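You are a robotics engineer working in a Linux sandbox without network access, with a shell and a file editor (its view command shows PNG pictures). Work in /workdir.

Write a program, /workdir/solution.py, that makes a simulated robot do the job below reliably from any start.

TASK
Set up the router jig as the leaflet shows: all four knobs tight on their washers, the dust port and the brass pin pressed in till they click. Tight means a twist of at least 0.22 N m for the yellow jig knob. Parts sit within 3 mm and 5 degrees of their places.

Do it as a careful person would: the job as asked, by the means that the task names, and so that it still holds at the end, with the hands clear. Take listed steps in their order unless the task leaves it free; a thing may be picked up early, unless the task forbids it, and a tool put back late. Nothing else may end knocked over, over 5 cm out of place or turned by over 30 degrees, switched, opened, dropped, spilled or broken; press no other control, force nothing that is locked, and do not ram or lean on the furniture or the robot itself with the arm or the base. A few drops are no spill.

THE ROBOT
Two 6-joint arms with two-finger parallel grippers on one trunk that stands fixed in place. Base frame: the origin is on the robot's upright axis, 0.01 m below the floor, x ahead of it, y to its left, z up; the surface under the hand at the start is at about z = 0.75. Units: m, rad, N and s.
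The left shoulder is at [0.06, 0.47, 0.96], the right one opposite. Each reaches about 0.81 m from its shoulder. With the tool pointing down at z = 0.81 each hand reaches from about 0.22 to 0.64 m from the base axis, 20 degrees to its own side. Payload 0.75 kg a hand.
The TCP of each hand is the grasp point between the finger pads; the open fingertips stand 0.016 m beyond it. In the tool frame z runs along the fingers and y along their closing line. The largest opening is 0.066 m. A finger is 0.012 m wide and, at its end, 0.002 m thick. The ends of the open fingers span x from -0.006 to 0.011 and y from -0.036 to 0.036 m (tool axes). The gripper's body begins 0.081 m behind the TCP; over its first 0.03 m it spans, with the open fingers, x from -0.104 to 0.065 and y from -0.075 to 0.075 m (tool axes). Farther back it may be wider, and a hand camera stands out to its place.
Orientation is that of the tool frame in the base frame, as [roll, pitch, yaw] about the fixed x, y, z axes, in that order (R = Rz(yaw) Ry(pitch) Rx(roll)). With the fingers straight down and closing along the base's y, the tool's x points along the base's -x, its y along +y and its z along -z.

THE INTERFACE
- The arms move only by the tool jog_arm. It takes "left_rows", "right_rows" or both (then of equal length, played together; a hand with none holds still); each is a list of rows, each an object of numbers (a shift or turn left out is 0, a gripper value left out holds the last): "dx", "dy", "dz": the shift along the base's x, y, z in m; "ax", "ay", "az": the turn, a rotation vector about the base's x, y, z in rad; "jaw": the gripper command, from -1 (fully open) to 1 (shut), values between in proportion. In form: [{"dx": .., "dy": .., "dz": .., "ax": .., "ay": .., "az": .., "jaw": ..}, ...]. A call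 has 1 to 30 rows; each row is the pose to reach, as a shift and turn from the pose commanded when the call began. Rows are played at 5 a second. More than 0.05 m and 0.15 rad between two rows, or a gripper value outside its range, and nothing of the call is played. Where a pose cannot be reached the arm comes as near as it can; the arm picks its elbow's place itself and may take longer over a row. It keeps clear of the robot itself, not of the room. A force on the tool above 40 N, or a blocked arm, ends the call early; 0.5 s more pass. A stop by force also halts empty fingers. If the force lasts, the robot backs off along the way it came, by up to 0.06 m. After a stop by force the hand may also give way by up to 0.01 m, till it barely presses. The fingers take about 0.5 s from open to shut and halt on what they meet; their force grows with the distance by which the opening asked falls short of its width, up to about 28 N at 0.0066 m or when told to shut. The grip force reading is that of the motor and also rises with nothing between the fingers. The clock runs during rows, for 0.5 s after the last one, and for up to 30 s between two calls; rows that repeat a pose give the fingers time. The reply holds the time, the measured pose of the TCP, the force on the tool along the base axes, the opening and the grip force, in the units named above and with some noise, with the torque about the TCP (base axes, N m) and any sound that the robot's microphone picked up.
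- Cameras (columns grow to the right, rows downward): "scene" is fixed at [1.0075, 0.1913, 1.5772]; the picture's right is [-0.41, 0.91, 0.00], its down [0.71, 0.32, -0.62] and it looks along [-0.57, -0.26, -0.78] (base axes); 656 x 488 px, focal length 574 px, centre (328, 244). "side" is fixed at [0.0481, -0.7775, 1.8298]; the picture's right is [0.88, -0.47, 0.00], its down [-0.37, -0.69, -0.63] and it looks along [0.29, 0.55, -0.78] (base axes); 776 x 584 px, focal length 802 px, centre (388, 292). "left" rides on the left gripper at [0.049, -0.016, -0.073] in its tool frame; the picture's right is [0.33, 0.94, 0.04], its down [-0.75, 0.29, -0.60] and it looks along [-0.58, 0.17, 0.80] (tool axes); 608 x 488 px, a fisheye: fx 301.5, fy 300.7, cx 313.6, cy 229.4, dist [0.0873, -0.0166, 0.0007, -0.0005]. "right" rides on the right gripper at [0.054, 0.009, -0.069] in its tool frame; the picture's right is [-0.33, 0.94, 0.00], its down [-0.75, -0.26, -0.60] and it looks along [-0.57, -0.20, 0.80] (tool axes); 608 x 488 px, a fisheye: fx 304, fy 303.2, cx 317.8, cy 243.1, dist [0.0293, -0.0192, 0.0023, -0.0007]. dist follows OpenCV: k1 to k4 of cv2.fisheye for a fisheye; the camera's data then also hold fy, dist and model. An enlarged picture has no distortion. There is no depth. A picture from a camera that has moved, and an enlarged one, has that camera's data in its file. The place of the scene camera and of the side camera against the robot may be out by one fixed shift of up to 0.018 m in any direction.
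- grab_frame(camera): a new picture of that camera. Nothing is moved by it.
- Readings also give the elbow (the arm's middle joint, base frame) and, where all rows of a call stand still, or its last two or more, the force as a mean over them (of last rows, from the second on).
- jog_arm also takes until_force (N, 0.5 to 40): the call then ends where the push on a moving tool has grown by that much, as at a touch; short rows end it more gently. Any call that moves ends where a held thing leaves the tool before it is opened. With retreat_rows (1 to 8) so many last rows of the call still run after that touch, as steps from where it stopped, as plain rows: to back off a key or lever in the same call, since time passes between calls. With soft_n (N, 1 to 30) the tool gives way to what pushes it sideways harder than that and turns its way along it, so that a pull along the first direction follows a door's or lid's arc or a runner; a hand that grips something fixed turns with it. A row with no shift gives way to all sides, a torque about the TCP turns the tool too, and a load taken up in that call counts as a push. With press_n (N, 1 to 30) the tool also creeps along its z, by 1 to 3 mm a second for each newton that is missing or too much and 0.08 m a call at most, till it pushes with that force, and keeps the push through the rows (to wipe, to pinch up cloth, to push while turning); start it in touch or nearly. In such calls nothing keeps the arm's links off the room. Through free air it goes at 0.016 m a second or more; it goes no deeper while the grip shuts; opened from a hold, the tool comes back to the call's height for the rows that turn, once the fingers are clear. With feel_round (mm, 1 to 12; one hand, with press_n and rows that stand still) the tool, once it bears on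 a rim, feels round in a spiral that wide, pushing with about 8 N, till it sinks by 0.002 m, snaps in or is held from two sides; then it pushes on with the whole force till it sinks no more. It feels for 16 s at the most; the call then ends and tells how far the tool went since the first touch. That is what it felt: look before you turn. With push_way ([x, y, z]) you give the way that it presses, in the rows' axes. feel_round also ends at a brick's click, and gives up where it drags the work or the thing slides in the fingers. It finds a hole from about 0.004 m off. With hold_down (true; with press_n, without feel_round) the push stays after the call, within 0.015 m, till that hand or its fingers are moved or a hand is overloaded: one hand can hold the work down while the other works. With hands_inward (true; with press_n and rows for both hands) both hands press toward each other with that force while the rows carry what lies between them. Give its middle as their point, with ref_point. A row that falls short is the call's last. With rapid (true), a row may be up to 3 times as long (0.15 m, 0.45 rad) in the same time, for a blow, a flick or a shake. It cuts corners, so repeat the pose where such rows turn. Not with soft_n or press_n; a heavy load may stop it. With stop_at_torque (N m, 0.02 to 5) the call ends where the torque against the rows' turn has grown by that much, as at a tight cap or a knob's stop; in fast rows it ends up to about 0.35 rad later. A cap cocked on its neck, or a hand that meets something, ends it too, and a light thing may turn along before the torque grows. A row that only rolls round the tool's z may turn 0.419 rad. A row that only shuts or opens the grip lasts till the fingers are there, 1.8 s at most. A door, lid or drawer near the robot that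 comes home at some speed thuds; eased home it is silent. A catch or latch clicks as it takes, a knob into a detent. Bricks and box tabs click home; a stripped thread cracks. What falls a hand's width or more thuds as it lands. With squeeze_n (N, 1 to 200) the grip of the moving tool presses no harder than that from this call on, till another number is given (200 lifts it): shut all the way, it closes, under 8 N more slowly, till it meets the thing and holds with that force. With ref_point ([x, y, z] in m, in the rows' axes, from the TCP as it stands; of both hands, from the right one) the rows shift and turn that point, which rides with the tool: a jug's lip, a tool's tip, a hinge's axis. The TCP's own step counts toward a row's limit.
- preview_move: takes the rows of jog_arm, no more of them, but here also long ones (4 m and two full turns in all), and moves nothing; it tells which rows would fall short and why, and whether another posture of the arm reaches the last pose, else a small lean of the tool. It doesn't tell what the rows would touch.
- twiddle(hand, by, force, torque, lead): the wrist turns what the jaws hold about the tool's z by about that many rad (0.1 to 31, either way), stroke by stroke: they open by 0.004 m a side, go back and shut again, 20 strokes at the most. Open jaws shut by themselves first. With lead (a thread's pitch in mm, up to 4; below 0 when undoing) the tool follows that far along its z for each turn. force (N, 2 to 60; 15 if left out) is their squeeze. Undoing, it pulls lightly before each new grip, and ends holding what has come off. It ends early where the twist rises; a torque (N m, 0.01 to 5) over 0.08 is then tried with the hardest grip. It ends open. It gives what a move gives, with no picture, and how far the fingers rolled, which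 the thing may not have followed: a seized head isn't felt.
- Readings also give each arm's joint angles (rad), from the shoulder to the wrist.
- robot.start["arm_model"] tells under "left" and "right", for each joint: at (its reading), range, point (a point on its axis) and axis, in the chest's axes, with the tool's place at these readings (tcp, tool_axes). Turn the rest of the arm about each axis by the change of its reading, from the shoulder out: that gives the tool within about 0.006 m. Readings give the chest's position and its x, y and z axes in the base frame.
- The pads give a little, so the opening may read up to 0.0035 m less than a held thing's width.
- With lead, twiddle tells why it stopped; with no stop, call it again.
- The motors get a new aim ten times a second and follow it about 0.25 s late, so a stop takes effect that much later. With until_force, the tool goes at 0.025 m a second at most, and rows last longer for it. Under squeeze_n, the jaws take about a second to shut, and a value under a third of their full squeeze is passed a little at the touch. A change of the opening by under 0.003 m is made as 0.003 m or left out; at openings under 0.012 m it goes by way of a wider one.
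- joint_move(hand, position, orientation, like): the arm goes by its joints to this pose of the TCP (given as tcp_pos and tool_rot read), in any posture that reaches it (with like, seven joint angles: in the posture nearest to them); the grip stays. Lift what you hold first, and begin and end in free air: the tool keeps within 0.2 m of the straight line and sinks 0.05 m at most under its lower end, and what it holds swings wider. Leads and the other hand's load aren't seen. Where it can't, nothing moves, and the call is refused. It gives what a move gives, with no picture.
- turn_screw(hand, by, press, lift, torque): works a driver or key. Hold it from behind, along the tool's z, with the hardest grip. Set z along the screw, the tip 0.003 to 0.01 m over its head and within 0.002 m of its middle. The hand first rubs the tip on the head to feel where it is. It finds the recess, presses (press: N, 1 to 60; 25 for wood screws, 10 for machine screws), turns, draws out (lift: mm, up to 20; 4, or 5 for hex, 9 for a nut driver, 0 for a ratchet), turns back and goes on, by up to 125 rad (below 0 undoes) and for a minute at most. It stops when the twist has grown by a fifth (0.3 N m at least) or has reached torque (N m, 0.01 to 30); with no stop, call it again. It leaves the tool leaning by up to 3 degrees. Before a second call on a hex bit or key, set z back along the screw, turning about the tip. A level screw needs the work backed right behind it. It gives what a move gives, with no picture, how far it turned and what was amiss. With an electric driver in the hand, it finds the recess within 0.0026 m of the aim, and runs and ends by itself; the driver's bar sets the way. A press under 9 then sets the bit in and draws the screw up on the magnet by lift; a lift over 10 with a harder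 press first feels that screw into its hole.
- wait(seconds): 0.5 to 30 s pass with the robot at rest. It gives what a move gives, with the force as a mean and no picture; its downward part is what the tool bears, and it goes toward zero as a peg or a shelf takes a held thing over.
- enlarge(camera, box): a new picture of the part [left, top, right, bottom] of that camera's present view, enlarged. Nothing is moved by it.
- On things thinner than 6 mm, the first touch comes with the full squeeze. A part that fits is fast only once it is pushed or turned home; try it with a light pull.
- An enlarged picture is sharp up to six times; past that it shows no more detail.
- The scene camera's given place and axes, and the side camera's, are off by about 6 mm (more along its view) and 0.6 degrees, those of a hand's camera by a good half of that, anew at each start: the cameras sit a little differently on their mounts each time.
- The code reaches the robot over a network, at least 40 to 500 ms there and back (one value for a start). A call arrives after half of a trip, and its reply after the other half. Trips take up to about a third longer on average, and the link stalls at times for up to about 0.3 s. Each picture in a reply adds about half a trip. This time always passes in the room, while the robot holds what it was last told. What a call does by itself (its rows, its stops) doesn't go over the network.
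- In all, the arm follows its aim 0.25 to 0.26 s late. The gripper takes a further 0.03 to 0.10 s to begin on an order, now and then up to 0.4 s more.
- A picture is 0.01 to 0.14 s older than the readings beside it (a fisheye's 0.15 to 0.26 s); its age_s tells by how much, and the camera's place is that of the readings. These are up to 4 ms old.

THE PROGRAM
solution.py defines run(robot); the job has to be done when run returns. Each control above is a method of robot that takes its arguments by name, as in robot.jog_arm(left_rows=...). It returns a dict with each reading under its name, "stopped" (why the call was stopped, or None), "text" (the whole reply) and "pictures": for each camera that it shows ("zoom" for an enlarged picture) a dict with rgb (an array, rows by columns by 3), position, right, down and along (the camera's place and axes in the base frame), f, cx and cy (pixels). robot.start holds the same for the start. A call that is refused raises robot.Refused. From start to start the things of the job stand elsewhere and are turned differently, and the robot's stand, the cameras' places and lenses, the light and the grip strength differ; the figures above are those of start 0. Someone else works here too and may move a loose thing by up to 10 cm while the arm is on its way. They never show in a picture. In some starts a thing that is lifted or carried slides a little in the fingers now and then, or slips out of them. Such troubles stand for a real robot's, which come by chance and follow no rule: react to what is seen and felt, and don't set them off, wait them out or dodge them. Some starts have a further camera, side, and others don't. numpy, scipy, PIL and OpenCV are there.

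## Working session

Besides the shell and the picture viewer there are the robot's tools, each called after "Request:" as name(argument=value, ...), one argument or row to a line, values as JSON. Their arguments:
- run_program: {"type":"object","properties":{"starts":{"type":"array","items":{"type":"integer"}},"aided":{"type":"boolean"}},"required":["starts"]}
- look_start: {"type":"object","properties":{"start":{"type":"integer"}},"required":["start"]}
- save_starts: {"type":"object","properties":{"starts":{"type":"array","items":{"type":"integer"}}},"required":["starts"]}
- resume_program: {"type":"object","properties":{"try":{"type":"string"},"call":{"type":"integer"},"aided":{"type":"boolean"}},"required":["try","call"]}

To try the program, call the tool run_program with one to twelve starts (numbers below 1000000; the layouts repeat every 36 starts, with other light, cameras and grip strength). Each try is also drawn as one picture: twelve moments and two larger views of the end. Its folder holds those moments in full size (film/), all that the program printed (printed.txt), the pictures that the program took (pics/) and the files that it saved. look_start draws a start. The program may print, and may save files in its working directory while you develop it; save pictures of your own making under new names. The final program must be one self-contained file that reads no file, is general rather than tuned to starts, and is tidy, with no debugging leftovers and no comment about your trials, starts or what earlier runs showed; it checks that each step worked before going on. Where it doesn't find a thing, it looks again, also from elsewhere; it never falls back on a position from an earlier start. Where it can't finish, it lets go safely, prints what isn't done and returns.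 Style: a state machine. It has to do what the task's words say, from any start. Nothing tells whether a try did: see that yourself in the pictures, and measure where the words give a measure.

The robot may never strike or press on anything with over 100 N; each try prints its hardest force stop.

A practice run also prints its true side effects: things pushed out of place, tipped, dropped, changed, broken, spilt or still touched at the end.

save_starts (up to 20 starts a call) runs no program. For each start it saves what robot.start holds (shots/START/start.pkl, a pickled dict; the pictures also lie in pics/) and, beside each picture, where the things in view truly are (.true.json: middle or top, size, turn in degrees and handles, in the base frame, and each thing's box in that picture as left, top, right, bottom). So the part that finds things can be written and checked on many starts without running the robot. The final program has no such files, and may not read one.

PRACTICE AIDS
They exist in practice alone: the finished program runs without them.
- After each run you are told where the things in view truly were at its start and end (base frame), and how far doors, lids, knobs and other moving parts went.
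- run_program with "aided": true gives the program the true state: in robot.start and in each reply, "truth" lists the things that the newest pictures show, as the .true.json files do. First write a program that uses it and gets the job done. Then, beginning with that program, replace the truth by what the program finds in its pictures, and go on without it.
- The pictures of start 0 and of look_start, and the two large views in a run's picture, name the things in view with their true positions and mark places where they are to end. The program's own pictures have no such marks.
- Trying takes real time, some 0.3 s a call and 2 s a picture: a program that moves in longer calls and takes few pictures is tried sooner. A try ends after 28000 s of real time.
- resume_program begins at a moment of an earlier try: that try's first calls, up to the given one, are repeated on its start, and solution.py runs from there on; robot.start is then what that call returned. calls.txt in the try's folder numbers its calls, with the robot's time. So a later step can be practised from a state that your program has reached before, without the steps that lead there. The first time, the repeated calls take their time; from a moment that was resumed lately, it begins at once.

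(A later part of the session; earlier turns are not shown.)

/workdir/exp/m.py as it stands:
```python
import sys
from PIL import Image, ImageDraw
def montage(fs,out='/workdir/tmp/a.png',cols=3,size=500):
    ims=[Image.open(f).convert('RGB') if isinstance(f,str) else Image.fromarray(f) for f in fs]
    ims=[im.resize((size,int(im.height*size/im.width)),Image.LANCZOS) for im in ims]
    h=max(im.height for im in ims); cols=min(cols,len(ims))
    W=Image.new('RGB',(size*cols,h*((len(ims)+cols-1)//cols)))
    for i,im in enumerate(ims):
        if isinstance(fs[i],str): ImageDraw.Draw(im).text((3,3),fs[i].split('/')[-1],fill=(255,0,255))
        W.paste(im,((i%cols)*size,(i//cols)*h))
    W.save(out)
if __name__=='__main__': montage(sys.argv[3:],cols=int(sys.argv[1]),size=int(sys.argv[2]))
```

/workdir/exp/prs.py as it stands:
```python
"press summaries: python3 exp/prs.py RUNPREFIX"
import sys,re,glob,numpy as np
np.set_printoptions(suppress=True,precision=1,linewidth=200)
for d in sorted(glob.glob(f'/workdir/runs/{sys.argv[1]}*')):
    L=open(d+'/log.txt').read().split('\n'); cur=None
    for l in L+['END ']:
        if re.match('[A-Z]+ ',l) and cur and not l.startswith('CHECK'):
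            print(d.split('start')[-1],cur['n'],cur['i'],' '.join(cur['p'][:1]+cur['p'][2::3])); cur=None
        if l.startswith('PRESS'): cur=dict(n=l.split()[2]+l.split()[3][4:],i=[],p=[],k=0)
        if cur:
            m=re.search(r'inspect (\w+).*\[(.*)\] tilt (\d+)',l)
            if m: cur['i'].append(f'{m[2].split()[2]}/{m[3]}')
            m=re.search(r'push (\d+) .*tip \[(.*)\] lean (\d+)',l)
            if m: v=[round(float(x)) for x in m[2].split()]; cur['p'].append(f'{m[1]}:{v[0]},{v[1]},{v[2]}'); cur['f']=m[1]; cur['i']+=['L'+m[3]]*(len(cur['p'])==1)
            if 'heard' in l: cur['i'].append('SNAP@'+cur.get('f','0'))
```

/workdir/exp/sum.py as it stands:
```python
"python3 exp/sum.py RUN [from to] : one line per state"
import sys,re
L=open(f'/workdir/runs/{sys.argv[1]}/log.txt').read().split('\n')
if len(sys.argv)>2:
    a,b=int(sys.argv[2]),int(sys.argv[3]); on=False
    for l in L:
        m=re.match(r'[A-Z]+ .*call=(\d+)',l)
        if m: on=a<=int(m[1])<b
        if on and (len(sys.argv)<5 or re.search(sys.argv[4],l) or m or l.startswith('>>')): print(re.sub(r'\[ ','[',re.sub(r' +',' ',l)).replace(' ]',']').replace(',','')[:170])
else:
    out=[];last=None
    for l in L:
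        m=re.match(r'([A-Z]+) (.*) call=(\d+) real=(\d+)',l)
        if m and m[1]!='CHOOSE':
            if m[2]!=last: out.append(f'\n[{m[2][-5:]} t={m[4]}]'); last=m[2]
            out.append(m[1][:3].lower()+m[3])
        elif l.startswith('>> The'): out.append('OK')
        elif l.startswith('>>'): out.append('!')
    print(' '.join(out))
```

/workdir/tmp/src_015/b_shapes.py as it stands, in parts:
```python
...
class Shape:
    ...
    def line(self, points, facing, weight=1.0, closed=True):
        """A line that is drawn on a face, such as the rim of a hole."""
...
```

View /workdir/tmp/a.png

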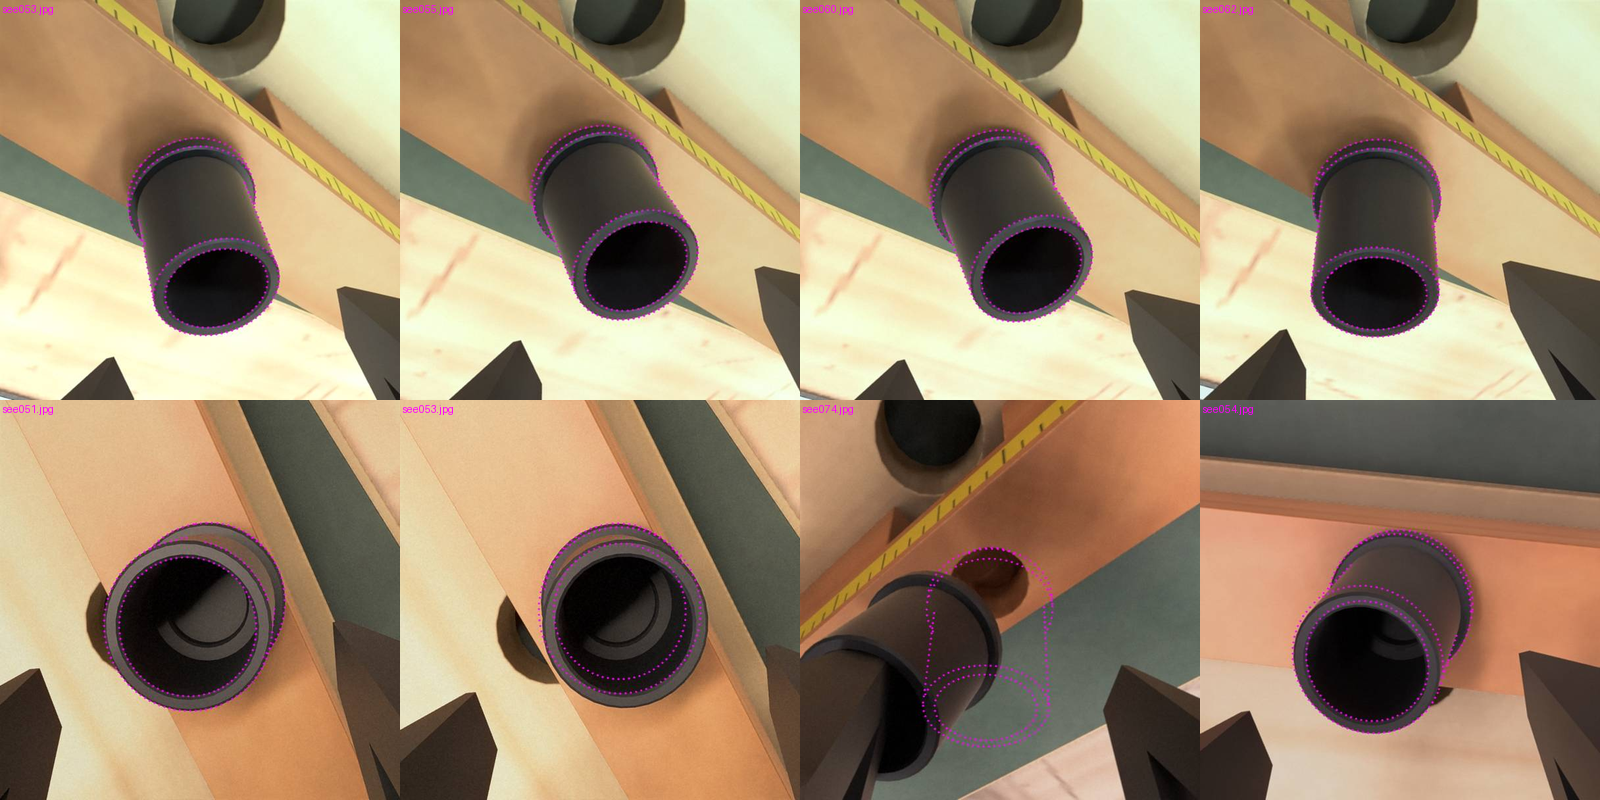

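```bash
cd /workdir
python3 exp/sum.py 015_start1 | cut -c1-260; python3 exp/sum.py 015_start1 0 330 'cal |board|plan|sup=.*/' | head -40
```

```text
[ t=0] cal0 sea108 
[s pin t=374] pul179 tak203 ! rec207 sea212 tak228 ! rec234 sea239 tak278 tak284 ! rec287 sea292 tak327 ! rec332 sea337 tak370 ! rec376 sea381 tak417 ! rec423 ! sea428 
[fence t=937] tak467 ! rec470 sea478 tak485 car494 tak504 car519 che543 OK 
[ port t=1070] tak545 car559 tak569 car579 che596 pre598 che622 OK 
[comb t=1203] pul624 tak652 car664 che682 OK tak684 car693 che727 OK 
[asher t=1404] tak729 ! rec735 sea744 tak771 car782 che804 OK tak806 ! rec812 sea817 tak843 ! rec850 sea855 tak884 ! rec891 sea896 tak922 ! rec929 sea934 tak960 ! rec967 sea972 tak998 ! rec1005 ! sea1010 tak1036 ! rec1039 sea1048 tak1078 ! rec1081 sea1090 tak1
[knob t=2761] tak1490 car1500 che1518 tig1520 che1636 OK fin1638 OK
CALIBRATE call=0 real=0 cpu=0
cal 0.9202822400394429 [508.6 0.2 779.6] -93.59960183609824 [10 10] 2 [-7.5 -3.1 1.7 26.8 3.6 21.5 3.2 -2.7 -1.2 -1.4 0.6 1.] [2.5 -0.9 -3.6 -7.5 17.4 23. -2. 3.2 2.8 -3.
board 0.83 [450.1 -17.8 757.5] -86.15301797653187
SEARCH call=108 real=173 cpu=14
CHOOSE call=179 real=369 cpu=47
PULL brass pin call=179 real=374 cpu=49
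 #15 jig sup=0.90/0.70 n=348 d=[0.8 0.5 0.7] [-0. 0. 1.]
 #16 jig sup=0.88/0.80 n=406 d=[-0.9 0.4 0.2] [0. -0. -12.]
CHOOSE brass pin call=203 real=409 cpu=50
 plan brass pin seat left 11.3 at [271.5 39.1 763.6] lean 28 open 24
TAKE brass pin call=203 real=415 cpu=51
 #17 brass pin sup=0.47/0.36 n=227 d=[-4.3 6.4 -1.5] [2. -10. -256.]
>> Setback in TAKE: the brass pin is not where it was
RECOVER brass pin call=207 real=425 cpu=52
 #18 jig sup=0.95/0.92 n=376 d=[-0.9 -0.8 0.6] [0. -1. -0.]
SEARCH brass pin call=212 real=431 cpu=52
CHOOSE brass pin call=228 real=463 cpu=57
 plan brass pin seat left 10.4 at [270.3 41. 760.9] lean 24 open 24
TAKE brass pin call=228 real=467 cpu=59
 #20 brass pin sup=0.51/0.16 n=237 d=[-1.5 5.4 -2.3] [-10. 16. -179.]
>> Setback in TAKE: the brass pin is not where it was
RECOVER brass pin call=234 real=480 cpu=60
 #21 jig sup=0.95/0.90 n=371 d=[-0.2 -0.5 0.4] [0. -1. -2.]
SEARCH brass pin call=239 real=485 cpu=60
CHOOSE brass pin call=278 real=562 cpu=73
 plan brass pin seat left 24.7 at [268.4 44.7 755.3] lean 23 open 22
TAKE brass pin call=278 real=566 cpu=74
 #25 brass pin sup=0.57/0.48 n=252 d=[-0.2 1.6 -0.7] [4. -5. -158.]
CHOOSE brass pin call=284 real=579 cpu=75
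 plan brass pin seat left 24.7 at [268.1 46.3 755.1] lean 23 open 22
TAKE brass pin call=284 real=581 cpu=77
 #26 brass pin sup=0.54/0.48 n=252 d=[0.2 -0.1 -0.7] [5. -17. 5.]
>> Setback in TAKE: the brass pin is not where it was
RECOVER brass pin call=287 real=586 cpu=77
 #27 jig sup=0.95/0.90 n=374 d=[0.8 0.8 0.3] [1. -1. 3.]
SEARCH brass pin call=292 real=593 cpu=77
CHOOSE brass pin call=327 real=665 cpu=89
 plan brass pin seat left 10.4 at [269.1 42.1 761.2] lean 24 open 24
TAKE brass pin call=327 real=668 cpu=91
 #31 brass pin sup=0.53/0.48 n=232 d=[-0.7 3.9 -4.5] [-28. 40. -169.]
```

```bash
cd /workdir && cat src/d_vision.py src/d_w_find.py
```

```text
# ---------------------------------------------------------------- fitting shapes to pictures

class View:
    """A picture without distortion and the pose of its camera."""

    def __init__(self, picture, T, cover=None):
        self.rgb = picture["rgb"]
        self.f, self.centre = picture["f"], np.array([picture["cx"], picture["cy"]]) - 0.5
        self.T = T
        self.cover = cover or Solids()
        self.tone = self.rgb.astype(np.float32)
        self.smoothed = {}

    @property
    def eye(self):
        return self.T[:3, 3]

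    def smooth(self, sigma):
        if sigma not in self.smoothed:
            self.smoothed[sigma] = cv2.GaussianBlur(self.tone, (0, 0), sigma)
        return self.smoothed[sigma]

    def project(self, points):
        c = (points - self.eye) @ self.T[:3, :3]
        return c[..., :2] / np.maximum(c[..., 2:], 1e-4) * self.f + self.centre

    def rays(self, pixels):
        xy = (np.asarray(pixels, float) - self.centre) / self.f
        return unit(np.concatenate([xy, np.ones_like(xy[..., :1])], -1) @ self.T[:3, :3].T)

    def inside(self, points, border=4):
        u = self.project(points)
        return ((u > border) & (u < np.array(self.rgb.shape[1::-1]) - 1 - border)).all(-1)

    def sees(self, points):
        return self.inside(points) & ~self.cover.hide(self.eye, points)

    def colours(self, points):
        return sample(self.rgb, self.project(points)[None])[0].astype(float)

    def normals(self, points, directions):
        along = unit(self.project(points + directions * 1e-4) - self.project(points))
        return np.c_[-along[:, 1], along[:, 0]]

    def slopes(self, points, normals, origin):
        """How the points move along their normals (pixels) with a step of their body."""
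        c = (points - self.eye) @ self.T[:3, :3]
        g = np.c_[normals, -(normals * c[:, :2]).sum(1) / c[:, 2]] * (self.f / c[:, 2:])
        g = g @ self.T[:3, :3].T
        return np.c_[g, np.cross(points - origin, g)]


def sample(image, pixels):
    pixels = pixels.astype(np.float32)
    return cv2.remap(image, pixels[..., 0], pixels[..., 1], cv2.INTER_LINEAR, borderMode=cv2.BORDER_REPLICATE)


def contrast_across(view, pixels, normals, reach, sigma):
    """The contrast across each edge point for offsets from -reach to reach along its normal."""
    offsets = np.arange(-reach - 1, reach + 2)
    lines = pixels[:, None] + normals[:, None] * offsets[:, None]
    sideways = (np.c_[normals[:, 1], -normals[:, 0]] * 1.5 * sigma)[:, None]
    left, middle, right = (sample(view.smooth(sigma), lines + k * sideways) for k in (-1, 0, 1))
    mean = (left + middle + right) / 3
    across = np.linalg.norm(mean[:, 2:] - mean[:, :-2], axis=2) / 2
    along = np.linalg.norm(left - right, axis=2)[:, 1:-1] / (3 * sigma)
    return np.maximum(across - 0.7 * along, 0) * sigma, mean[:, 1:-1].mean(2) + 40


def edges_near(view, pixels, normals, reach, sigma, count=4):
    """The offsets and the strengths (0 to 1) of the clearest edges along each normal."""
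    c, brightness = contrast_across(view, pixels, normals, reach + 1, sigma)
    before, here, after = c[:, :-2], c[:, 1:-1], c[:, 2:]
    peaks = np.where((here >= before) & (here > after) & (here > 0.8), here / brightness[:, 1:-1], 0)
    k = np.argsort(-peaks, axis=1)[:, :count]
    before, here, after, peaks = (np.take_along_axis(v, k, 1) for v in (before, here, after, peaks))
    offsets = k - reach + np.clip(0.5 * (before - after) / (before - 2 * here + after - 1e-9), -0.5, 0.5)
    return offsets, peaks ** 2 / (peaks ** 2 + 0.025 ** 2)


EDGE_DOUBT = 0.4 * MM


@dataclass
class Fit:
    """A pose, the share of its edges that the pictures bear out, their number, and that share in the worst quarter."""
    T: np.ndarray
    support: float = 0.0
    points: int = 0
    weakest: float = 0.0


def quarters_of(pixels):
    """Masks that divide an outline into its two ends and its two sides."""
    u = np.linalg.svd(pixels - pixels.mean(0), full_matrices=False)[0]
    quarters = np.rint(np.arctan2(u[:, 1], u[:, 0]) / np.pi * 2) % 4
    return [quarters == k for k in np.unique(quarters)]


def doubt(shift, turn):
    """The information matrix of a pose that is known within these spreads."""
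    return np.diag(1 / np.r_[np.broadcast_to(shift, 3), np.broadcast_to(turn, 3)] ** 2)


def visible_outline(shape, T, view, spacing, hiding=None):
    points, directions, weights = shape.outline(T, view, spacing)
    cover = view.cover + hiding if hiding else view.cover
    keep = ~cover.hide(view.eye, apply(T, points))
    return points[keep], directions[keep], weights[keep]


def refine(shape, T, views, prior, reach=12, hiding=None, anchor=None):
    """The pose near T at which the shape's edges lie best on the edges in the views."""
    anchor = T if anchor is None else anchor
    for reach in [r for r in (32, 20, 12, 7, 4, 3) if r <= reach]:
        sigma = 2.0 if reach > 12 else 1.0
        found = []
        for view in views:
            points, directions, weights = visible_outline(shape, T, view, 4 if reach < 7 else 6, hiding)
            if len(points) >= 5:
                world = apply(T, points)
                pixels, normals = view.project(world), view.normals(world, directions @ T[:3, :3].T)
                found.append((view, points, weights, pixels, normals, *edges_near(view, pixels, normals, reach, sigma)))
        if not found:
            return Fit(T)
        for width in reach * np.array([0.7, 0.55, 0.45, 0.35, 0.3]):
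            H, g, verdicts = np.zeros((6, 6)), np.zeros(6), []
            for view, points, weights, pixels, normals, offsets, strengths in found:
                world = apply(T, points)
                misses = offsets - ((view.project(world) - pixels) * normals).sum(1)[:, None]
                votes = strengths * np.exp(-0.5 * (misses / width) ** 2)
                rows, best = np.arange(len(points)), votes.argmax(1)
                J = view.slopes(world, normals, T[:3, 3])
                spreads = np.hypot(width, EDGE_DOUBT * lengths(J[:, :3]))
                w = votes[rows, best] * weights * min(1.0, 60 / len(points)) / spreads ** 2
                H += J.T @ (J * w[:, None])
                g += J.T @ (w * misses[rows, best])
                verdicts.append((pixels, (strengths * np.exp(-0.5 * (misses / 1.5) ** 2)).max(1), weights))
            T = moved(T, np.linalg.solve(H + prior, g + prior @ step_between(T, anchor)))
    total = sum(weights.sum() for *_, weights in verdicts)
    weakest = min(np.average(agreeing[quarter], weights=weights[quarter])
                  for pixels, agreeing, weights in verdicts for quarter in quarters_of(pixels))
    return Fit(T, sum(agreeing @ weights for _, agreeing, weights in verdicts) / total, int(total), weakest)


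def best_shifts(shape, T, view, radius, hiding=None, count=3):
    """Poses like T, shifted across the line of sight by up to radius to where the edges match best."""
    points, directions, weights = visible_outline(shape, T, view, 7, hiding)
    if len(points) < 5:
        return []
    world = apply(T, points)
    pixels, normals = view.project(world), view.normals(world, directions @ T[:3, :3].T)
    middle = world.mean(0)
    sight = unit(middle - view.eye)
    axes = np.array([unit(np.cross(sight, view.T[:3, 1]))])
    axes = np.r_[axes, np.cross(sight, axes)]
    slopes = view.slopes(world, normals, middle)[:, :3] @ axes.T
    per_metre = np.median(np.linalg.norm(slopes, axis=1))
    ticks = np.linspace(-radius, radius, int(np.clip(radius * per_metre / 2.5, 3, 30)) * 2 + 1)
    grid = np.stack(np.meshgrid(ticks, ticks), -1).reshape(-1, 2)
    width = max(2.0, (ticks[1] - ticks[0]) * per_metre * 0.7)
    shrink = 2 ** int(np.log2(width / 1.2))
    field_ = oriented_edges(view, shrink)
    angles = np.round(np.arctan2(normals[:, 1], normals[:, 0]) / np.pi * len(field_)).astype(int) % len(field_)
    spots = np.round((view.project(world[None] + (grid @ axes)[:, None]) + 0.5) / shrink - 0.5).astype(int)
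    spots = np.clip(spots, 0, np.array(field_.shape[:0:-1]) - 1)
    scores = (field_[angles, spots[..., 1], spots[..., 0]] @ weights).reshape(len(ticks), -1).astype(np.float32)
    peaks = np.where(scores >= cv2.dilate(scores, np.ones((5, 5))), scores, 0).ravel()
    return [(peaks[k] / weights.sum(), shifted(T, grid[k] @ axes)) for k in np.argsort(-peaks)[:count] if peaks[k] > 0]


def oriented_edges(view, shrink, faint=0.04, ways=12):
    """For each direction of an edge's normal, how clearly such an edge runs near each pixel."""
    if ("edges", shrink) not in view.smoothed:
        image = cv2.resize(view.smooth(1.0), None, fx=1 / shrink, fy=1 / shrink, interpolation=cv2.INTER_AREA)
        image = np.log(image + 40)
        gx, gy = (cv2.Sobel(image, cv2.CV_32F, *d) / 8 for d in ((1, 0), (0, 1)))
        xx, yy, xy = (gx * gx).sum(2), (gy * gy).sum(2), (gx * gy).sum(2)
        power, way = np.hypot(xx - yy, 2 * xy), np.arctan2(2 * xy, xx - yy) / 2
        strength = power / (power + faint ** 2)
        view.smoothed["edges", shrink] = np.array([
            cv2.GaussianBlur(strength * np.cos(way - k * np.pi / ways).astype(np.float32) ** 16, (0, 0), 0.8)
            for k in range(ways)])
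    return view.smoothed["edges", shrink]


def locate(shape, guesses, view, prior, radius, hiding=None, tries=3):
    """The best fit of the shape within radius of any of the guessed poses."""
    starts = [s for T in guesses for s in best_shifts(shape, T, view, radius, hiding)]
    starts.sort(key=lambda s: -s[0])
    fits = [refine(shape, T, [view], prior, 20, hiding) for _, T in starts[:tries]]
    return best_of(fits + [Fit(guesses[0])])


def best_of(fits):
    return max(fits, key=lambda fit: fit.support)


def match(shape, guesses, view, prior, radius, hiding):
    """The fit at the first guess, or, where that is a poor one, the best fit near any guess."""
    fit = refine(shape, guesses[0], [view], prior, 20, hiding)
    return fit if fit.support > 0.72 else best_of([fit, locate(shape, guesses, view, prior, radius, hiding, tries=4)])


# ---------------------------------------------------------------- finding things in pictures

def likeness(kind, rgb):
    """How well each colour suits this kind of thing, from 0 to 1; overexposed colours look paler than they are."""
    red, green, blue = np.moveaxis(np.log(np.asarray(rgb, np.float32) + 10), -1, 0)
    features = np.stack([red - green, green - blue, (red + green + blue) / 3], -1)
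    low, high = np.array([*kind.tint[:2], np.log(np.add(kind.tint[2], 10))], np.float32).T
    low = np.where((np.asarray(rgb) > 245) & [True, True, False], np.minimum(low, low * np.float32([0, 0.5, 1])), low)
    excess = np.maximum(np.maximum(low - features, features - high), 0) / np.float32([0.06, 0.09, 0.2])
    return np.exp(-0.5 * (excess ** 2).sum(-1))


def tint_match(kind, shape, T, view, hiding):
    points = apply(T, shape.inner)
    points = points[view.sees(points) & ~hiding.hide(view.eye, points)]
    return float(likeness(kind, view.colours(points)).mean()) if len(points) else 0.0


def overhead(view, centre, half, cell):
    """The view redrawn as a plan of the level of the centre, and the mask of what it shows."""
    ticks = np.arange(-round(half / cell), round(half / cell) + 1) * cell
    x, y = np.meshgrid(ticks, -ticks)
    points = centre + np.stack([x, y, 0 * x], -1)
    blur = max(0.5, round(0.8 * cell * view.f / norm(centre - view.eye)) / 2)
    cx, cy = (view.eye - points[0, 0])[:2] * [1, -1] / cell + 0.5
    picture = dict(rgb=sample(view.smooth(blur), view.project(points)), f=(view.eye - centre)[2] / cell, cx=cx, cy=cy)
    return View(picture, pose(view.eye, spin(EX, np.pi))), view.sees(points.reshape(-1, 3)).reshape(x.shape)


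def candidates(kind, shape, view, centre, half, lies, count, odds=()):
    """The likeliest poses of a thing within half of the centre, with their scores.

    The odds are bodies with the weight of the places that they cover in the picture; later ones cover earlier ones."""
    radius = norm(np.ptp(shape.corners, axis=0)[:2]) / 2
    cell = max(1.5 * MM, radius / 30)
    plan, shown = overhead(view, centre + EZ * np.ptp(shape.inner[:, 2]) * 0.7, half + radius + 0.04, cell)
    edges = oriented_edges(plan, 1, faint=0.07) * cv2.erode(shown.astype(np.uint8), np.ones((3, 3)))
    tint = np.ones(shown.shape, np.float32)
    for cloud, weight in odds:
        cv2.fillConvexPoly(tint, cv2.convexHull(plan.project(cloud).clip(-2e4, 2e4).astype(np.int32)), weight)
    tint *= likeness(kind, plan.rgb) * shown
    reach = round(half / cell)

    def gather(layers, pixels, weights):
        spots = np.clip(np.rint(pixels).astype(int), reach, len(shown) - reach - 1)
        return sum(layer[v - reach:v + reach + 1, u - reach:u + reach + 1] * np.float32(weight)
                   for layer, (u, v), weight in zip(layers, spots, weights / weights.sum()))

    poses, scores = [], []
    for lie in lies:
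        sides = kind.sides if abs(lie[2, 2]) > 0.99 else 1
        yaws = np.linspace(0, 2 * np.pi / sides, int(2 * np.pi / sides * radius / (2.5 * cell)) + 1, endpoint=False)
        for T in lying(shape, spin(EZ, yaws) @ lie, centre):
            points, directions, weights = shape.outline(T, plan, 2.5)
            world, inner = apply(T, points), apply(T, shape.inner[::len(shape.inner) // 20 + 1])
            pixels, normals = plan.project(world), plan.normals(world, directions @ T[:3, :3].T)
            ways = np.rint(np.arctan2(normals[:, 1], normals[:, 0]) / np.pi * len(edges)).astype(int) % len(edges)
            outlined = [gather([edges[k] for k in ways[q]], pixels[q], weights[q]) for q in quarters_of(pixels)]
            filled = gather([tint] * len(inner), plan.project(inner), np.ones(len(inner)))
            poses.append(T)
            scores.append((np.min(outlined, axis=0) + np.mean(outlined, axis=0)) / 2 * filled ** 2)
    best, which = np.max(scores, axis=0), np.argmax(scores, axis=0)
    apart = 2 * round(0.7 * radius / cell) + 1
    peaks = np.where(best >= cv2.dilate(best, np.ones((apart, apart))), best, 0)
    rows, columns = np.unravel_index(np.argsort(-peaks, axis=None)[:count], peaks.shape)
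    return [(peaks[v, u], shifted(poses[which[v, u]], np.array([u - reach, reach - v, 0]) * cell))
            for v, u in zip(rows, columns) if peaks[v, u] > 0]


def find_base(views, centre, scale):
    """The base's pose by the view that shows it best, and how well it shows."""
    shape, fits = shape_of(BASE, scale), []
    found = [(*c, view) for view in views for c in candidates(BASE, shape, view, centre, 0.3, BASE.lies, 2)]
    for _, T, view in sorted(found, key=lambda c: -c[0])[:4]:
        for guess in (T, T @ flat((0, 0, 0), np.pi)):
            fit = locate(shape, [guess], view, doubt(0.02, 0.1), 0.02, tries=2)
            fits.append(refine(shape, fit.T, [view], doubt(0.02, 0.1), 12))
    return max(fits, key=lambda fit: fit.support * min(fit.points / 150, 1), default=Fit(np.eye(4)))


def find_board(views, base, scale, hiding):
    """The pose of the board that the base stands on."""
    shape, cell, half = shape_of(BOARD, scale), 0.008, 0.8
    centre = base[:3, 3] - EZ * BASE_HEIGHT * shape.unit
    plans = [overhead(view, centre, half, cell) for view in views]
    votes = sum((likeness(BOARD, plan.rgb) - 0.5) * shown for plan, shown in plans)
    votes = (votes / np.maximum(sum(shown for _, shown in plans), 1)).astype(np.float32)
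    x, y = np.meshgrid(*[np.arange(-64, 65) * cell] * 2)
    size, middle, guesses = shape.corners.max(0), len(votes) // 2, []
    for yaw in np.arange(0, 180, 2) * DEG:
        along, across = x * np.cos(yaw) - y * np.sin(yaw), x * np.sin(yaw) + y * np.cos(yaw)
        outside = np.maximum(np.abs(along) - size[0], np.abs(across) - size[1])
        scores = cv2.filter2D(votes, -1, (-np.sign(outside) * (np.abs(outside) < 0.04)).astype(np.float32))
        near = scores[middle - 35:middle + 36, middle - 35:middle + 36]
        v, u = np.unravel_index(near.argmax(), near.shape)
        guesses.append((near.max(), flat(centre + np.array([u - 35, 35 - v, 0]) * cell, yaw)))
    T = max(guesses, key=lambda guess: guess[0])[1]
    prior = doubt([0.02, 0.02, 0.2 * MM], [0.0005, 0.0005, 0.05])
    fits = [refine(shape, T @ flat((0, 0, 0), turn), views, prior, 12, hiding) for turn in (0, np.pi)]
    return max(fits, key=lambda fit: fit.support)
```

```bash
cd /workdir && grep -B1 "not where it was" runs/015_start1/log.txt | grep '#' | awk '{print $1,$2,$3,$4,$5}' | tr '\n' ';' | cut -c1-700; echo; grep -B1 -h "not where it was\|show in the fingers" runs/015_start{5,7,13,18}/log.txt | grep -v '^--' | cut -c1-90; grep "id brass" runs/015_start{1,2}/log.txt | cut -c1-120 | head -30
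```

```text
#17 brass pin sup=0.47/0.36 n=227;#20 brass pin sup=0.51/0.16 n=237;#26 brass pin sup=0.54/0.48 n=252;#31 brass pin sup=0.53/0.48 n=232;#34 brass pin sup=0.49/0.32 n=246;#38 brass pin sup=0.52/0.41 n=249;#43 fence sup=0.40/0.04 n=396 d=[;#95 washer sup=0.51/0.32 n=328 d=[-1.5;#109 washer sup=0.43/0.28 n=311 d=[-0.2;#114 washer sup=0.42/0.22 n=312 d=[-0.9;#120 washer sup=0.43/0.30 n=311 d=[;#125 washer sup=0.43/0.26 n=309 d=[-0.1;#130 washer sup=0.43/0.25 n=314 d=[-0.1;#135 washer sup=0.42/0.26 n=312 d=[-1.1;#140 washer sup=0.52/0.30 n=324 d=[-1.8;#146 washer sup=0.33/0.25 n=331 d=[;#151 washer sup=0.49/0.27 n=328 d=[-1.7;#157 washer sup=0.33/0.27 n=328 d=[;#162 washer sup=0.32/0.27 n=326 d=[

   #22 brass pin sup=0.42/0.33 n=195 d=[  0.6   3.7 -23.8] [  371. -1216.  -126.]
>> Setback in TAKE: the brass pin doesn't show in the fingers
   #113 washer sup=0.22/0.13 n=272 d=[ 8.2  4.5 -0.8] [  588. -1376.    11.]
>> Setback in TAKE: the washer doesn't show in the fingers
   #32 brass pin sup=0.90/0.74 n=10 d=[ 17.4 -12.9   3.2] [-771. -993.   -8.]
>> Setback in CARRY: the brass pin doesn't show in the fingers
   #61 fence sup=0.34/0.02 n=378 d=[10.5  5.2  8.7] [ 12. -20.  30.]
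>> Setback in TAKE: the fence is not where it was
   #155 comb sup=0.30/0.14 n=383 d=[-4.3 -4.6 11.4] [217. -72.  25.]
>> Setback in TAKE: the comb doesn't show in the fingers
   #74 washer sup=0.04/0.03 n=302 d=[9.5 8.7 5. ] [  1.  -0. 436.]
>> Setback in TAKE: the washer is not where it was
runs/015_start1/log.txt:   #9 id brass pin sup=0.78 tint=0.90 at=[271.5  39.8 762.6] tilt=93 h=-1.0
runs/015_start1/log.txt:   #19 id brass pin sup=0.72 tint=0.93 at=[270.4  40.8 761.3] tilt=89 h=0.5
runs/015_start1/log.txt:   #22 id brass pin sup=0.49 tint=0.92 at=[271.8  46.3 763. ] tilt=90 h=-0.3
runs/015_start1/log.txt:   #23 id brass pin sup=0.70 tint=0.93 at=[270.5  41.5 761. ] tilt=90 h=-0.7
runs/015_start1/log.txt:   #24 id brass pin sup=0.73 tint=0.93 at=[268.7  42.9 760.2] tilt=91 h=4.9
runs/015_start1/log.txt:   #28 id brass pin sup=0.71 tint=0.94 at=[270.4  41.2 760.8] tilt=89 h=-0.2
runs/015_start1/log.txt:   #29 id brass pin sup=0.62 tint=0.98 at=[268.2  46.6 758.8] tilt=93 h=-4.0
runs/015_start1/log.txt:   #30 id brass pin sup=0.73 tint=0.93 at=[269.1  42.4 760.4] tilt=90 h=-0.8
runs/015_start1/log.txt:   #33 id brass pin sup=0.73 tint=0.93 at=[269.7  42.8 760.9] tilt=90 h=-0.5
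runs/015_start1/log.txt:   #36 id brass pin sup=0.70 tint=0.95 at=[270.   41.7 761.3] tilt=90 h=-0.4
runs/015_start1/log.txt:   #37 id brass pin sup=0.77 tint=0.94 at=[270.   43.8 759.7] tilt=99 h=0.5
runs/015_start1/log.txt:   #40 id brass pin sup=0.50 tint=0.88 at=[271.3  46.  762.9] tilt=89 h=-0.1
runs/015_start1/log.txt:   #41 id brass pin sup=0.69 tint=0.94 at=[270.1  40.8 761.6] tilt=89 h=0.7
runs/015_start1/log.txt:   #42 id brass pin sup=0.71 tint=0.94 at=[268.6  42.8 761.6] tilt=89 h=7.2
runs/015_start2/log.txt:   #10 id brass pin sup=0.55 tint=0.82 at=[292.5 133.6 759.9] tilt=90 h=9.1
runs/015_start2/log.txt:   #16 id brass pin sup=0.51 tint=0.12 at=[ 760.8 -184.1  781.4] tilt=171 h=6.9
runs/015_start2/log.txt:   #17 id brass pin sup=0.58 tint=0.94 at=[777.7  16.1 762.5] tilt=87 h=12.0
runs/015_start2/log.txt:   #18 id brass pin sup=0.57 tint=0.95 at=[773.5  12.  769.1] tilt=91 h=17.9
runs/015_start2/log.txt:   #19 id brass pin sup=0.58 tint=0.81 at=[768.  -31.4 767.1] tilt=88 h=16.4
runs/015_start2/log.txt:   #20 id brass pin sup=0.59 tint=0.83 at=[482.3  86.6 763.1] tilt=90 h=6.9
runs/015_start2/log.txt:   #21 id brass pin sup=0.59 tint=0.72 at=[479.8  70.5 764.3] tilt=90 h=-6.3
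runs/015_start2/log.txt:   #22 id brass pin sup=0.62 tint=0.92 at=[772.2 -72.2 762.1] tilt=92 h=10.5
runs/015_start2/log.txt:   #23 id brass pin sup=0.50 tint=0.92 at=[783.  -17.8 761.3] tilt=91 h=10.1
runs/015_start2/log.txt:   #24 id brass pin sup=0.73 tint=0.81 at=[483.7 102.4 762.6] tilt=89 h=5.5
runs/015_start2/log.txt:   #25 id brass pin sup=0.66 tint=0.78 at=[484.4  75.8 761.6] tilt=89 h=5.8
runs/015_start2/log.txt:   #26 id brass pin sup=0.74 tint=0.78 at=[289.6 135.3 755. ] tilt=89 h=4.1
runs/015_start2/log.txt:   #27 id brass pin sup=0.91 tint=0.00 at=[478.2  14.1 766.6] tilt=90 h=-7.0
runs/015_start2/log.txt:   #28 id brass pin sup=0.78 tint=0.00 at=[574.8 137.  763.5] tilt=92 h=11.2
runs/015_start2/log.txt:   #30 id brass pin sup=0.54 tint=0.78 at=[292.  134.  759.9] tilt=89 h=9.2
runs/015_start2/log.txt:   #31 id brass pin sup=0.50 tint=0.11 at=[ 761.4 -182.1  780.4] tilt=172 h=5.9
```

```bash
cd /workdir && R=runs/015_start; python3 exp/m.py 4 400 ${R}1/see{009,017,026,095,109,146}.jpg ${R}2/see{010,026}.jpg ${R}5/see022.jpg ${R}7/see113.jpg ${R}13/see032.jpg ${R}13/see155.jpg
```

```text
(no output)
```

View /workdir/tmp/a.png

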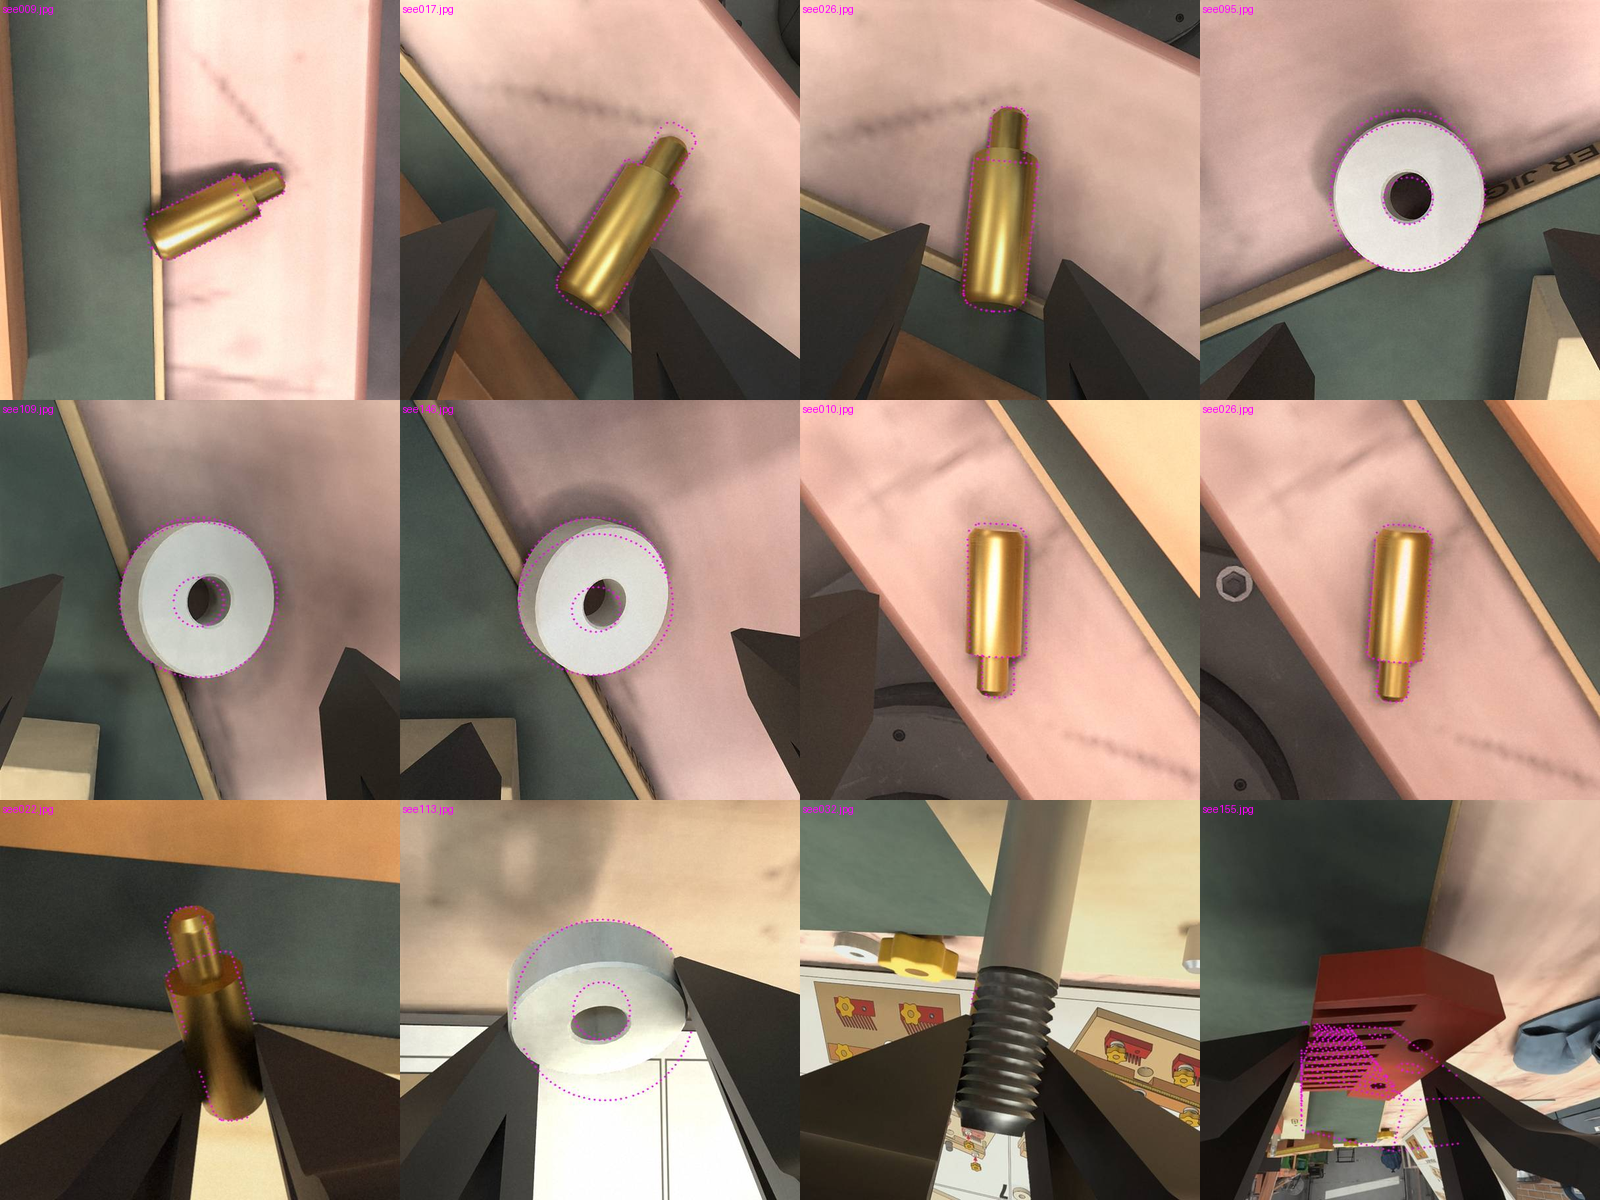

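```bash
cd /workdir && cat exp/dev.py | head -70; cat src/b_shapes.py | sed -n 1,150p | grep -n "def \|class \|self\.[a-z_]* *[,=]" | head -50; grep -n "^def " src/a_geom.py
```

```text
import glob,pickle,sys,time
for _f in sorted(glob.glob('/workdir/src/*.py')): exec(compile(open(_f).read(),_f,'exec'),globals())
sys.path.insert(0,'/workdir/exp')
from m import montage
np.set_printoptions(suppress=True,precision=2,linewidth=170)
TRUTH=pickle.load(open('/workdir/tmp/truth.pkl','rb'))
def tr(s,name): return [t for t in TRUTH[s%36] if name in t['name']]
def camT(p):
    u,_,vt=np.linalg.svd(np.c_[p['right'],p['down'],p['along']]); return pose(p['position'],u@vt)
def draw(view,items,img=None):
    img=view.rgb.copy() if img is None else img
    for it in items:
        sh,T=it[:2]; col=it[2] if len(it)>2 else (255,0,255)
        pts,_,_=visible_outline(sh,T,view,5)
        for u in view.project(apply(T,pts)): cv2.circle(img,(int(u[0]*16),int(u[1]*16)),16,col,-1,cv2.LINE_AA,4)
    return img
def bundle(make,P,free,obs,iters=3,prior=None,verbose=True):
    "obs: list of [view,T,(hiding)]; P: dict of params; refines P[free] and poses, via edge offsets"
    for it in range(iters):
        sh=make(P); k=len(free); S=np.eye(k)*4; b=np.zeros(k); rms=[]
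        alt=[]
        for n in free:
            Q=dict(P);Q[n]+=0.02; alt.append(make(Q))
        for o in obs:
            v=o[0]; f=refine(sh,o[1],[v],doubt(.02,.2),7,hiding=o[2] if len(o)>2 else None); o[1]=T=f.T
            pts,d,w=visible_outline(sh,T,v,3,o[2] if len(o)>2 else None)
            # edge index of each point
            a,bb=sh.edges[:,:3],sh.edges[:,3:6]; ab=bb-a
            t=np.clip(((pts[:,None]-a)*ab).sum(2)/((ab*ab).sum(1)+1e-18),0,1); e=np.linalg.norm(pts[:,None]-a-t[...,None]*ab,axis=2).argmin(1); t=t[np.arange(len(e)),e]
            W=apply(T,pts);px=v.project(W);nn=v.normals(W,d@T[:3,:3].T)
            off,st=edges_near(v,px,nn,6,1.0); wd=2.5 if it<iters-2 else 1.2
            vo=st*np.exp(-.5*(off/wd)**2); j=vo.argmax(1); r=off[np.arange(len(j)),j]; w=vo.max(1)*w
            J=v.slopes(W,nn,T[:3,3])
            Jp=np.array([((v.project(apply(T,s2.edges[e,:3]*(1-t[:,None])+s2.edges[e,3:6]*t[:,None]))-px)*nn).sum(1)/0.02 for s2 in alt]).T
            A=J.T@(J*w[:,None])+doubt(.05,.5);B=J.T@(Jp*w[:,None]);C=Jp.T@(Jp*w[:,None])
            Ai=np.linalg.inv(A); S+=C-B.T@Ai@B; b+=Jp.T@(w*r)-B.T@Ai@(J.T@(w*r)); rms.append((np.sqrt((w*r*r).sum()/w.sum()),f.support))
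        dp=np.linalg.solve(S,b)
        for n,x in zip(free,dp): P[n]+=x
    if verbose: print(np.mean(rms,0),' '.join(f"{n}={P[n]:.2f}({s:.2f})" for n,s in zip(free,np.sqrt(np.diag(np.linalg.inv(S))))))
    return P
def load(run):
    D=pickle.load(open(f'/workdir/runs/{run}/log.pkl','rb'))
    class R: start=D['start']
    arms={n:Arm(R,n) for n in('left','right')}
    for a,e in zip(arms.values(),D['errors']): a.errors=e
    views=[arms[n].view({**p,'rgb':cv2.imdecode(p['rgb'],1)},q,w) for n,p,q,w in D['views']]
    return D,arms,views
KINDS={'pin':PIN,'port':PORT,'fence':FENCE,'comb':COMB,'washer':WASHER,'knob':KNOB}
def truth_site(s,flip=(0,0)):
    b=tr(s,'base')[0]; bd=tr(s,'board')[0]; sc=bd['size'][0]/.84; z=b['foot_top_z'][0]
    site=Site(sc,flat([*bd['centre'][:2],z],bd['yaw']*DEG),flat([*b['centre'][:2],z+.022*sc],b['yaw']*DEG))
    for n,k in KINDS.items():
        for t in tr(s,n):
            R=spin(EZ,t['yaw']*DEG)
            if k in(PIN,PORT): R=R@spin(EZ,np.pi*flip[0])@k.lies[0]
            T=pose(rotation=R); site.loose.append(Part(k,shifted(T,t['centre']-site.middle(k,T))))
    return site
def dummy_arms():
    class R: start=pickle.load(open('/workdir/shots/0/start.pkl','rb'))
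    return [Arm(R,n) for n in('left','right')]
def load2(run):
    D=pickle.load(open(f'/workdir/runs/{run}/log.pkl','rb'))
    class R: start=D['start']
    arms={n:Arm(R,n) for n in('left','right')}
    for a,e in zip(arms.values(),D.get('errors',[])): a.errors=e
    D['arms']=arms
    D['view']=lambda pk: arms[pk[0]].view({**pk[1],'rgb':cv2.imdecode(pk[1]['rgb'],1)},pk[2],pk[3])
    return D
4:class Solids:
7:    def __init__(self, planes=()):
8:        self.planes = list(planes)
11:    def around(cls, *clouds):
14:    def at(self, T, grow=0.0):
21:    def __add__(self, other):
24:    def hide(self, eye, points):
36:    def gap(self, points):
42:def circle(radius, centre=(0, 0), sides=40):
47:def rectangle(x0, x1, y0, y1):
51:def ring(outline, z):
55:class Shape:
58:    def __init__(self, scale):
59:        self.unit = scale * MM
60:        self.edges = np.zeros((0, 14))
61:        self.solids = Solids()
62:        self.clouds = []
65:    def corners(self):
69:    def points(self):
75:    def inner(self):
80:    def include(self, other, spot, weight):
82:        shift, edges = np.array(spot) * self.unit, other.edges.copy()
85:        self.edges, self.solids = np.r_[self.edges, edges], self.solids + other.solids.at(pose(shift))
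87:    def _add(self, a, b, n1, n2, sharp, weight):
88:        rows = np.c_[a * self.unit, b * self.unit, n1, n2, np.tile([sharp, weight], (len(a), 1))]
89:        self.edges = np.r_[self.edges, rows]
91:    def loft(self, rings, crisp, weight=1.0):
106:    def bulk(self, *rings):
108:        self.solids = self.solids + Solids.around(cloud)
112:    def block(self, outline, z0, z1, weight=1.0, crisp=(1, 1)):
116:    def lathe(self, profile, centre=(0, 0), weight=1.0):
121:    def line(self, points, facing, weight=1.0, closed=True):
130:    def outline(self, T, view, spacing):
23:def norm(v):
27:def unit(v):
31:def lengths(vectors):
35:def lattice(*ticks):
39:def wrap(angle, period=2 * np.pi):
43:def rot(vector):
47:def rotvec(matrix):
51:def rot_between(a, b):
59:def angle_between(a, b):
63:def heading(vector):
67:def level(angle):
71:def spin(axis, angles):
78:def pose(position=(0, 0, 0), rotation=np.eye(3)):
84:def flat(position, yaw=0.0):
88:def inv(T):
92:def apply(T, points):
98:def shifted(T, shift):
102:def turned(T, rotation, about):
106:def moved(T, step):
111:def step_between(A, B):
115:def blend(A, B, share):
119:def tilt_of(T):
```

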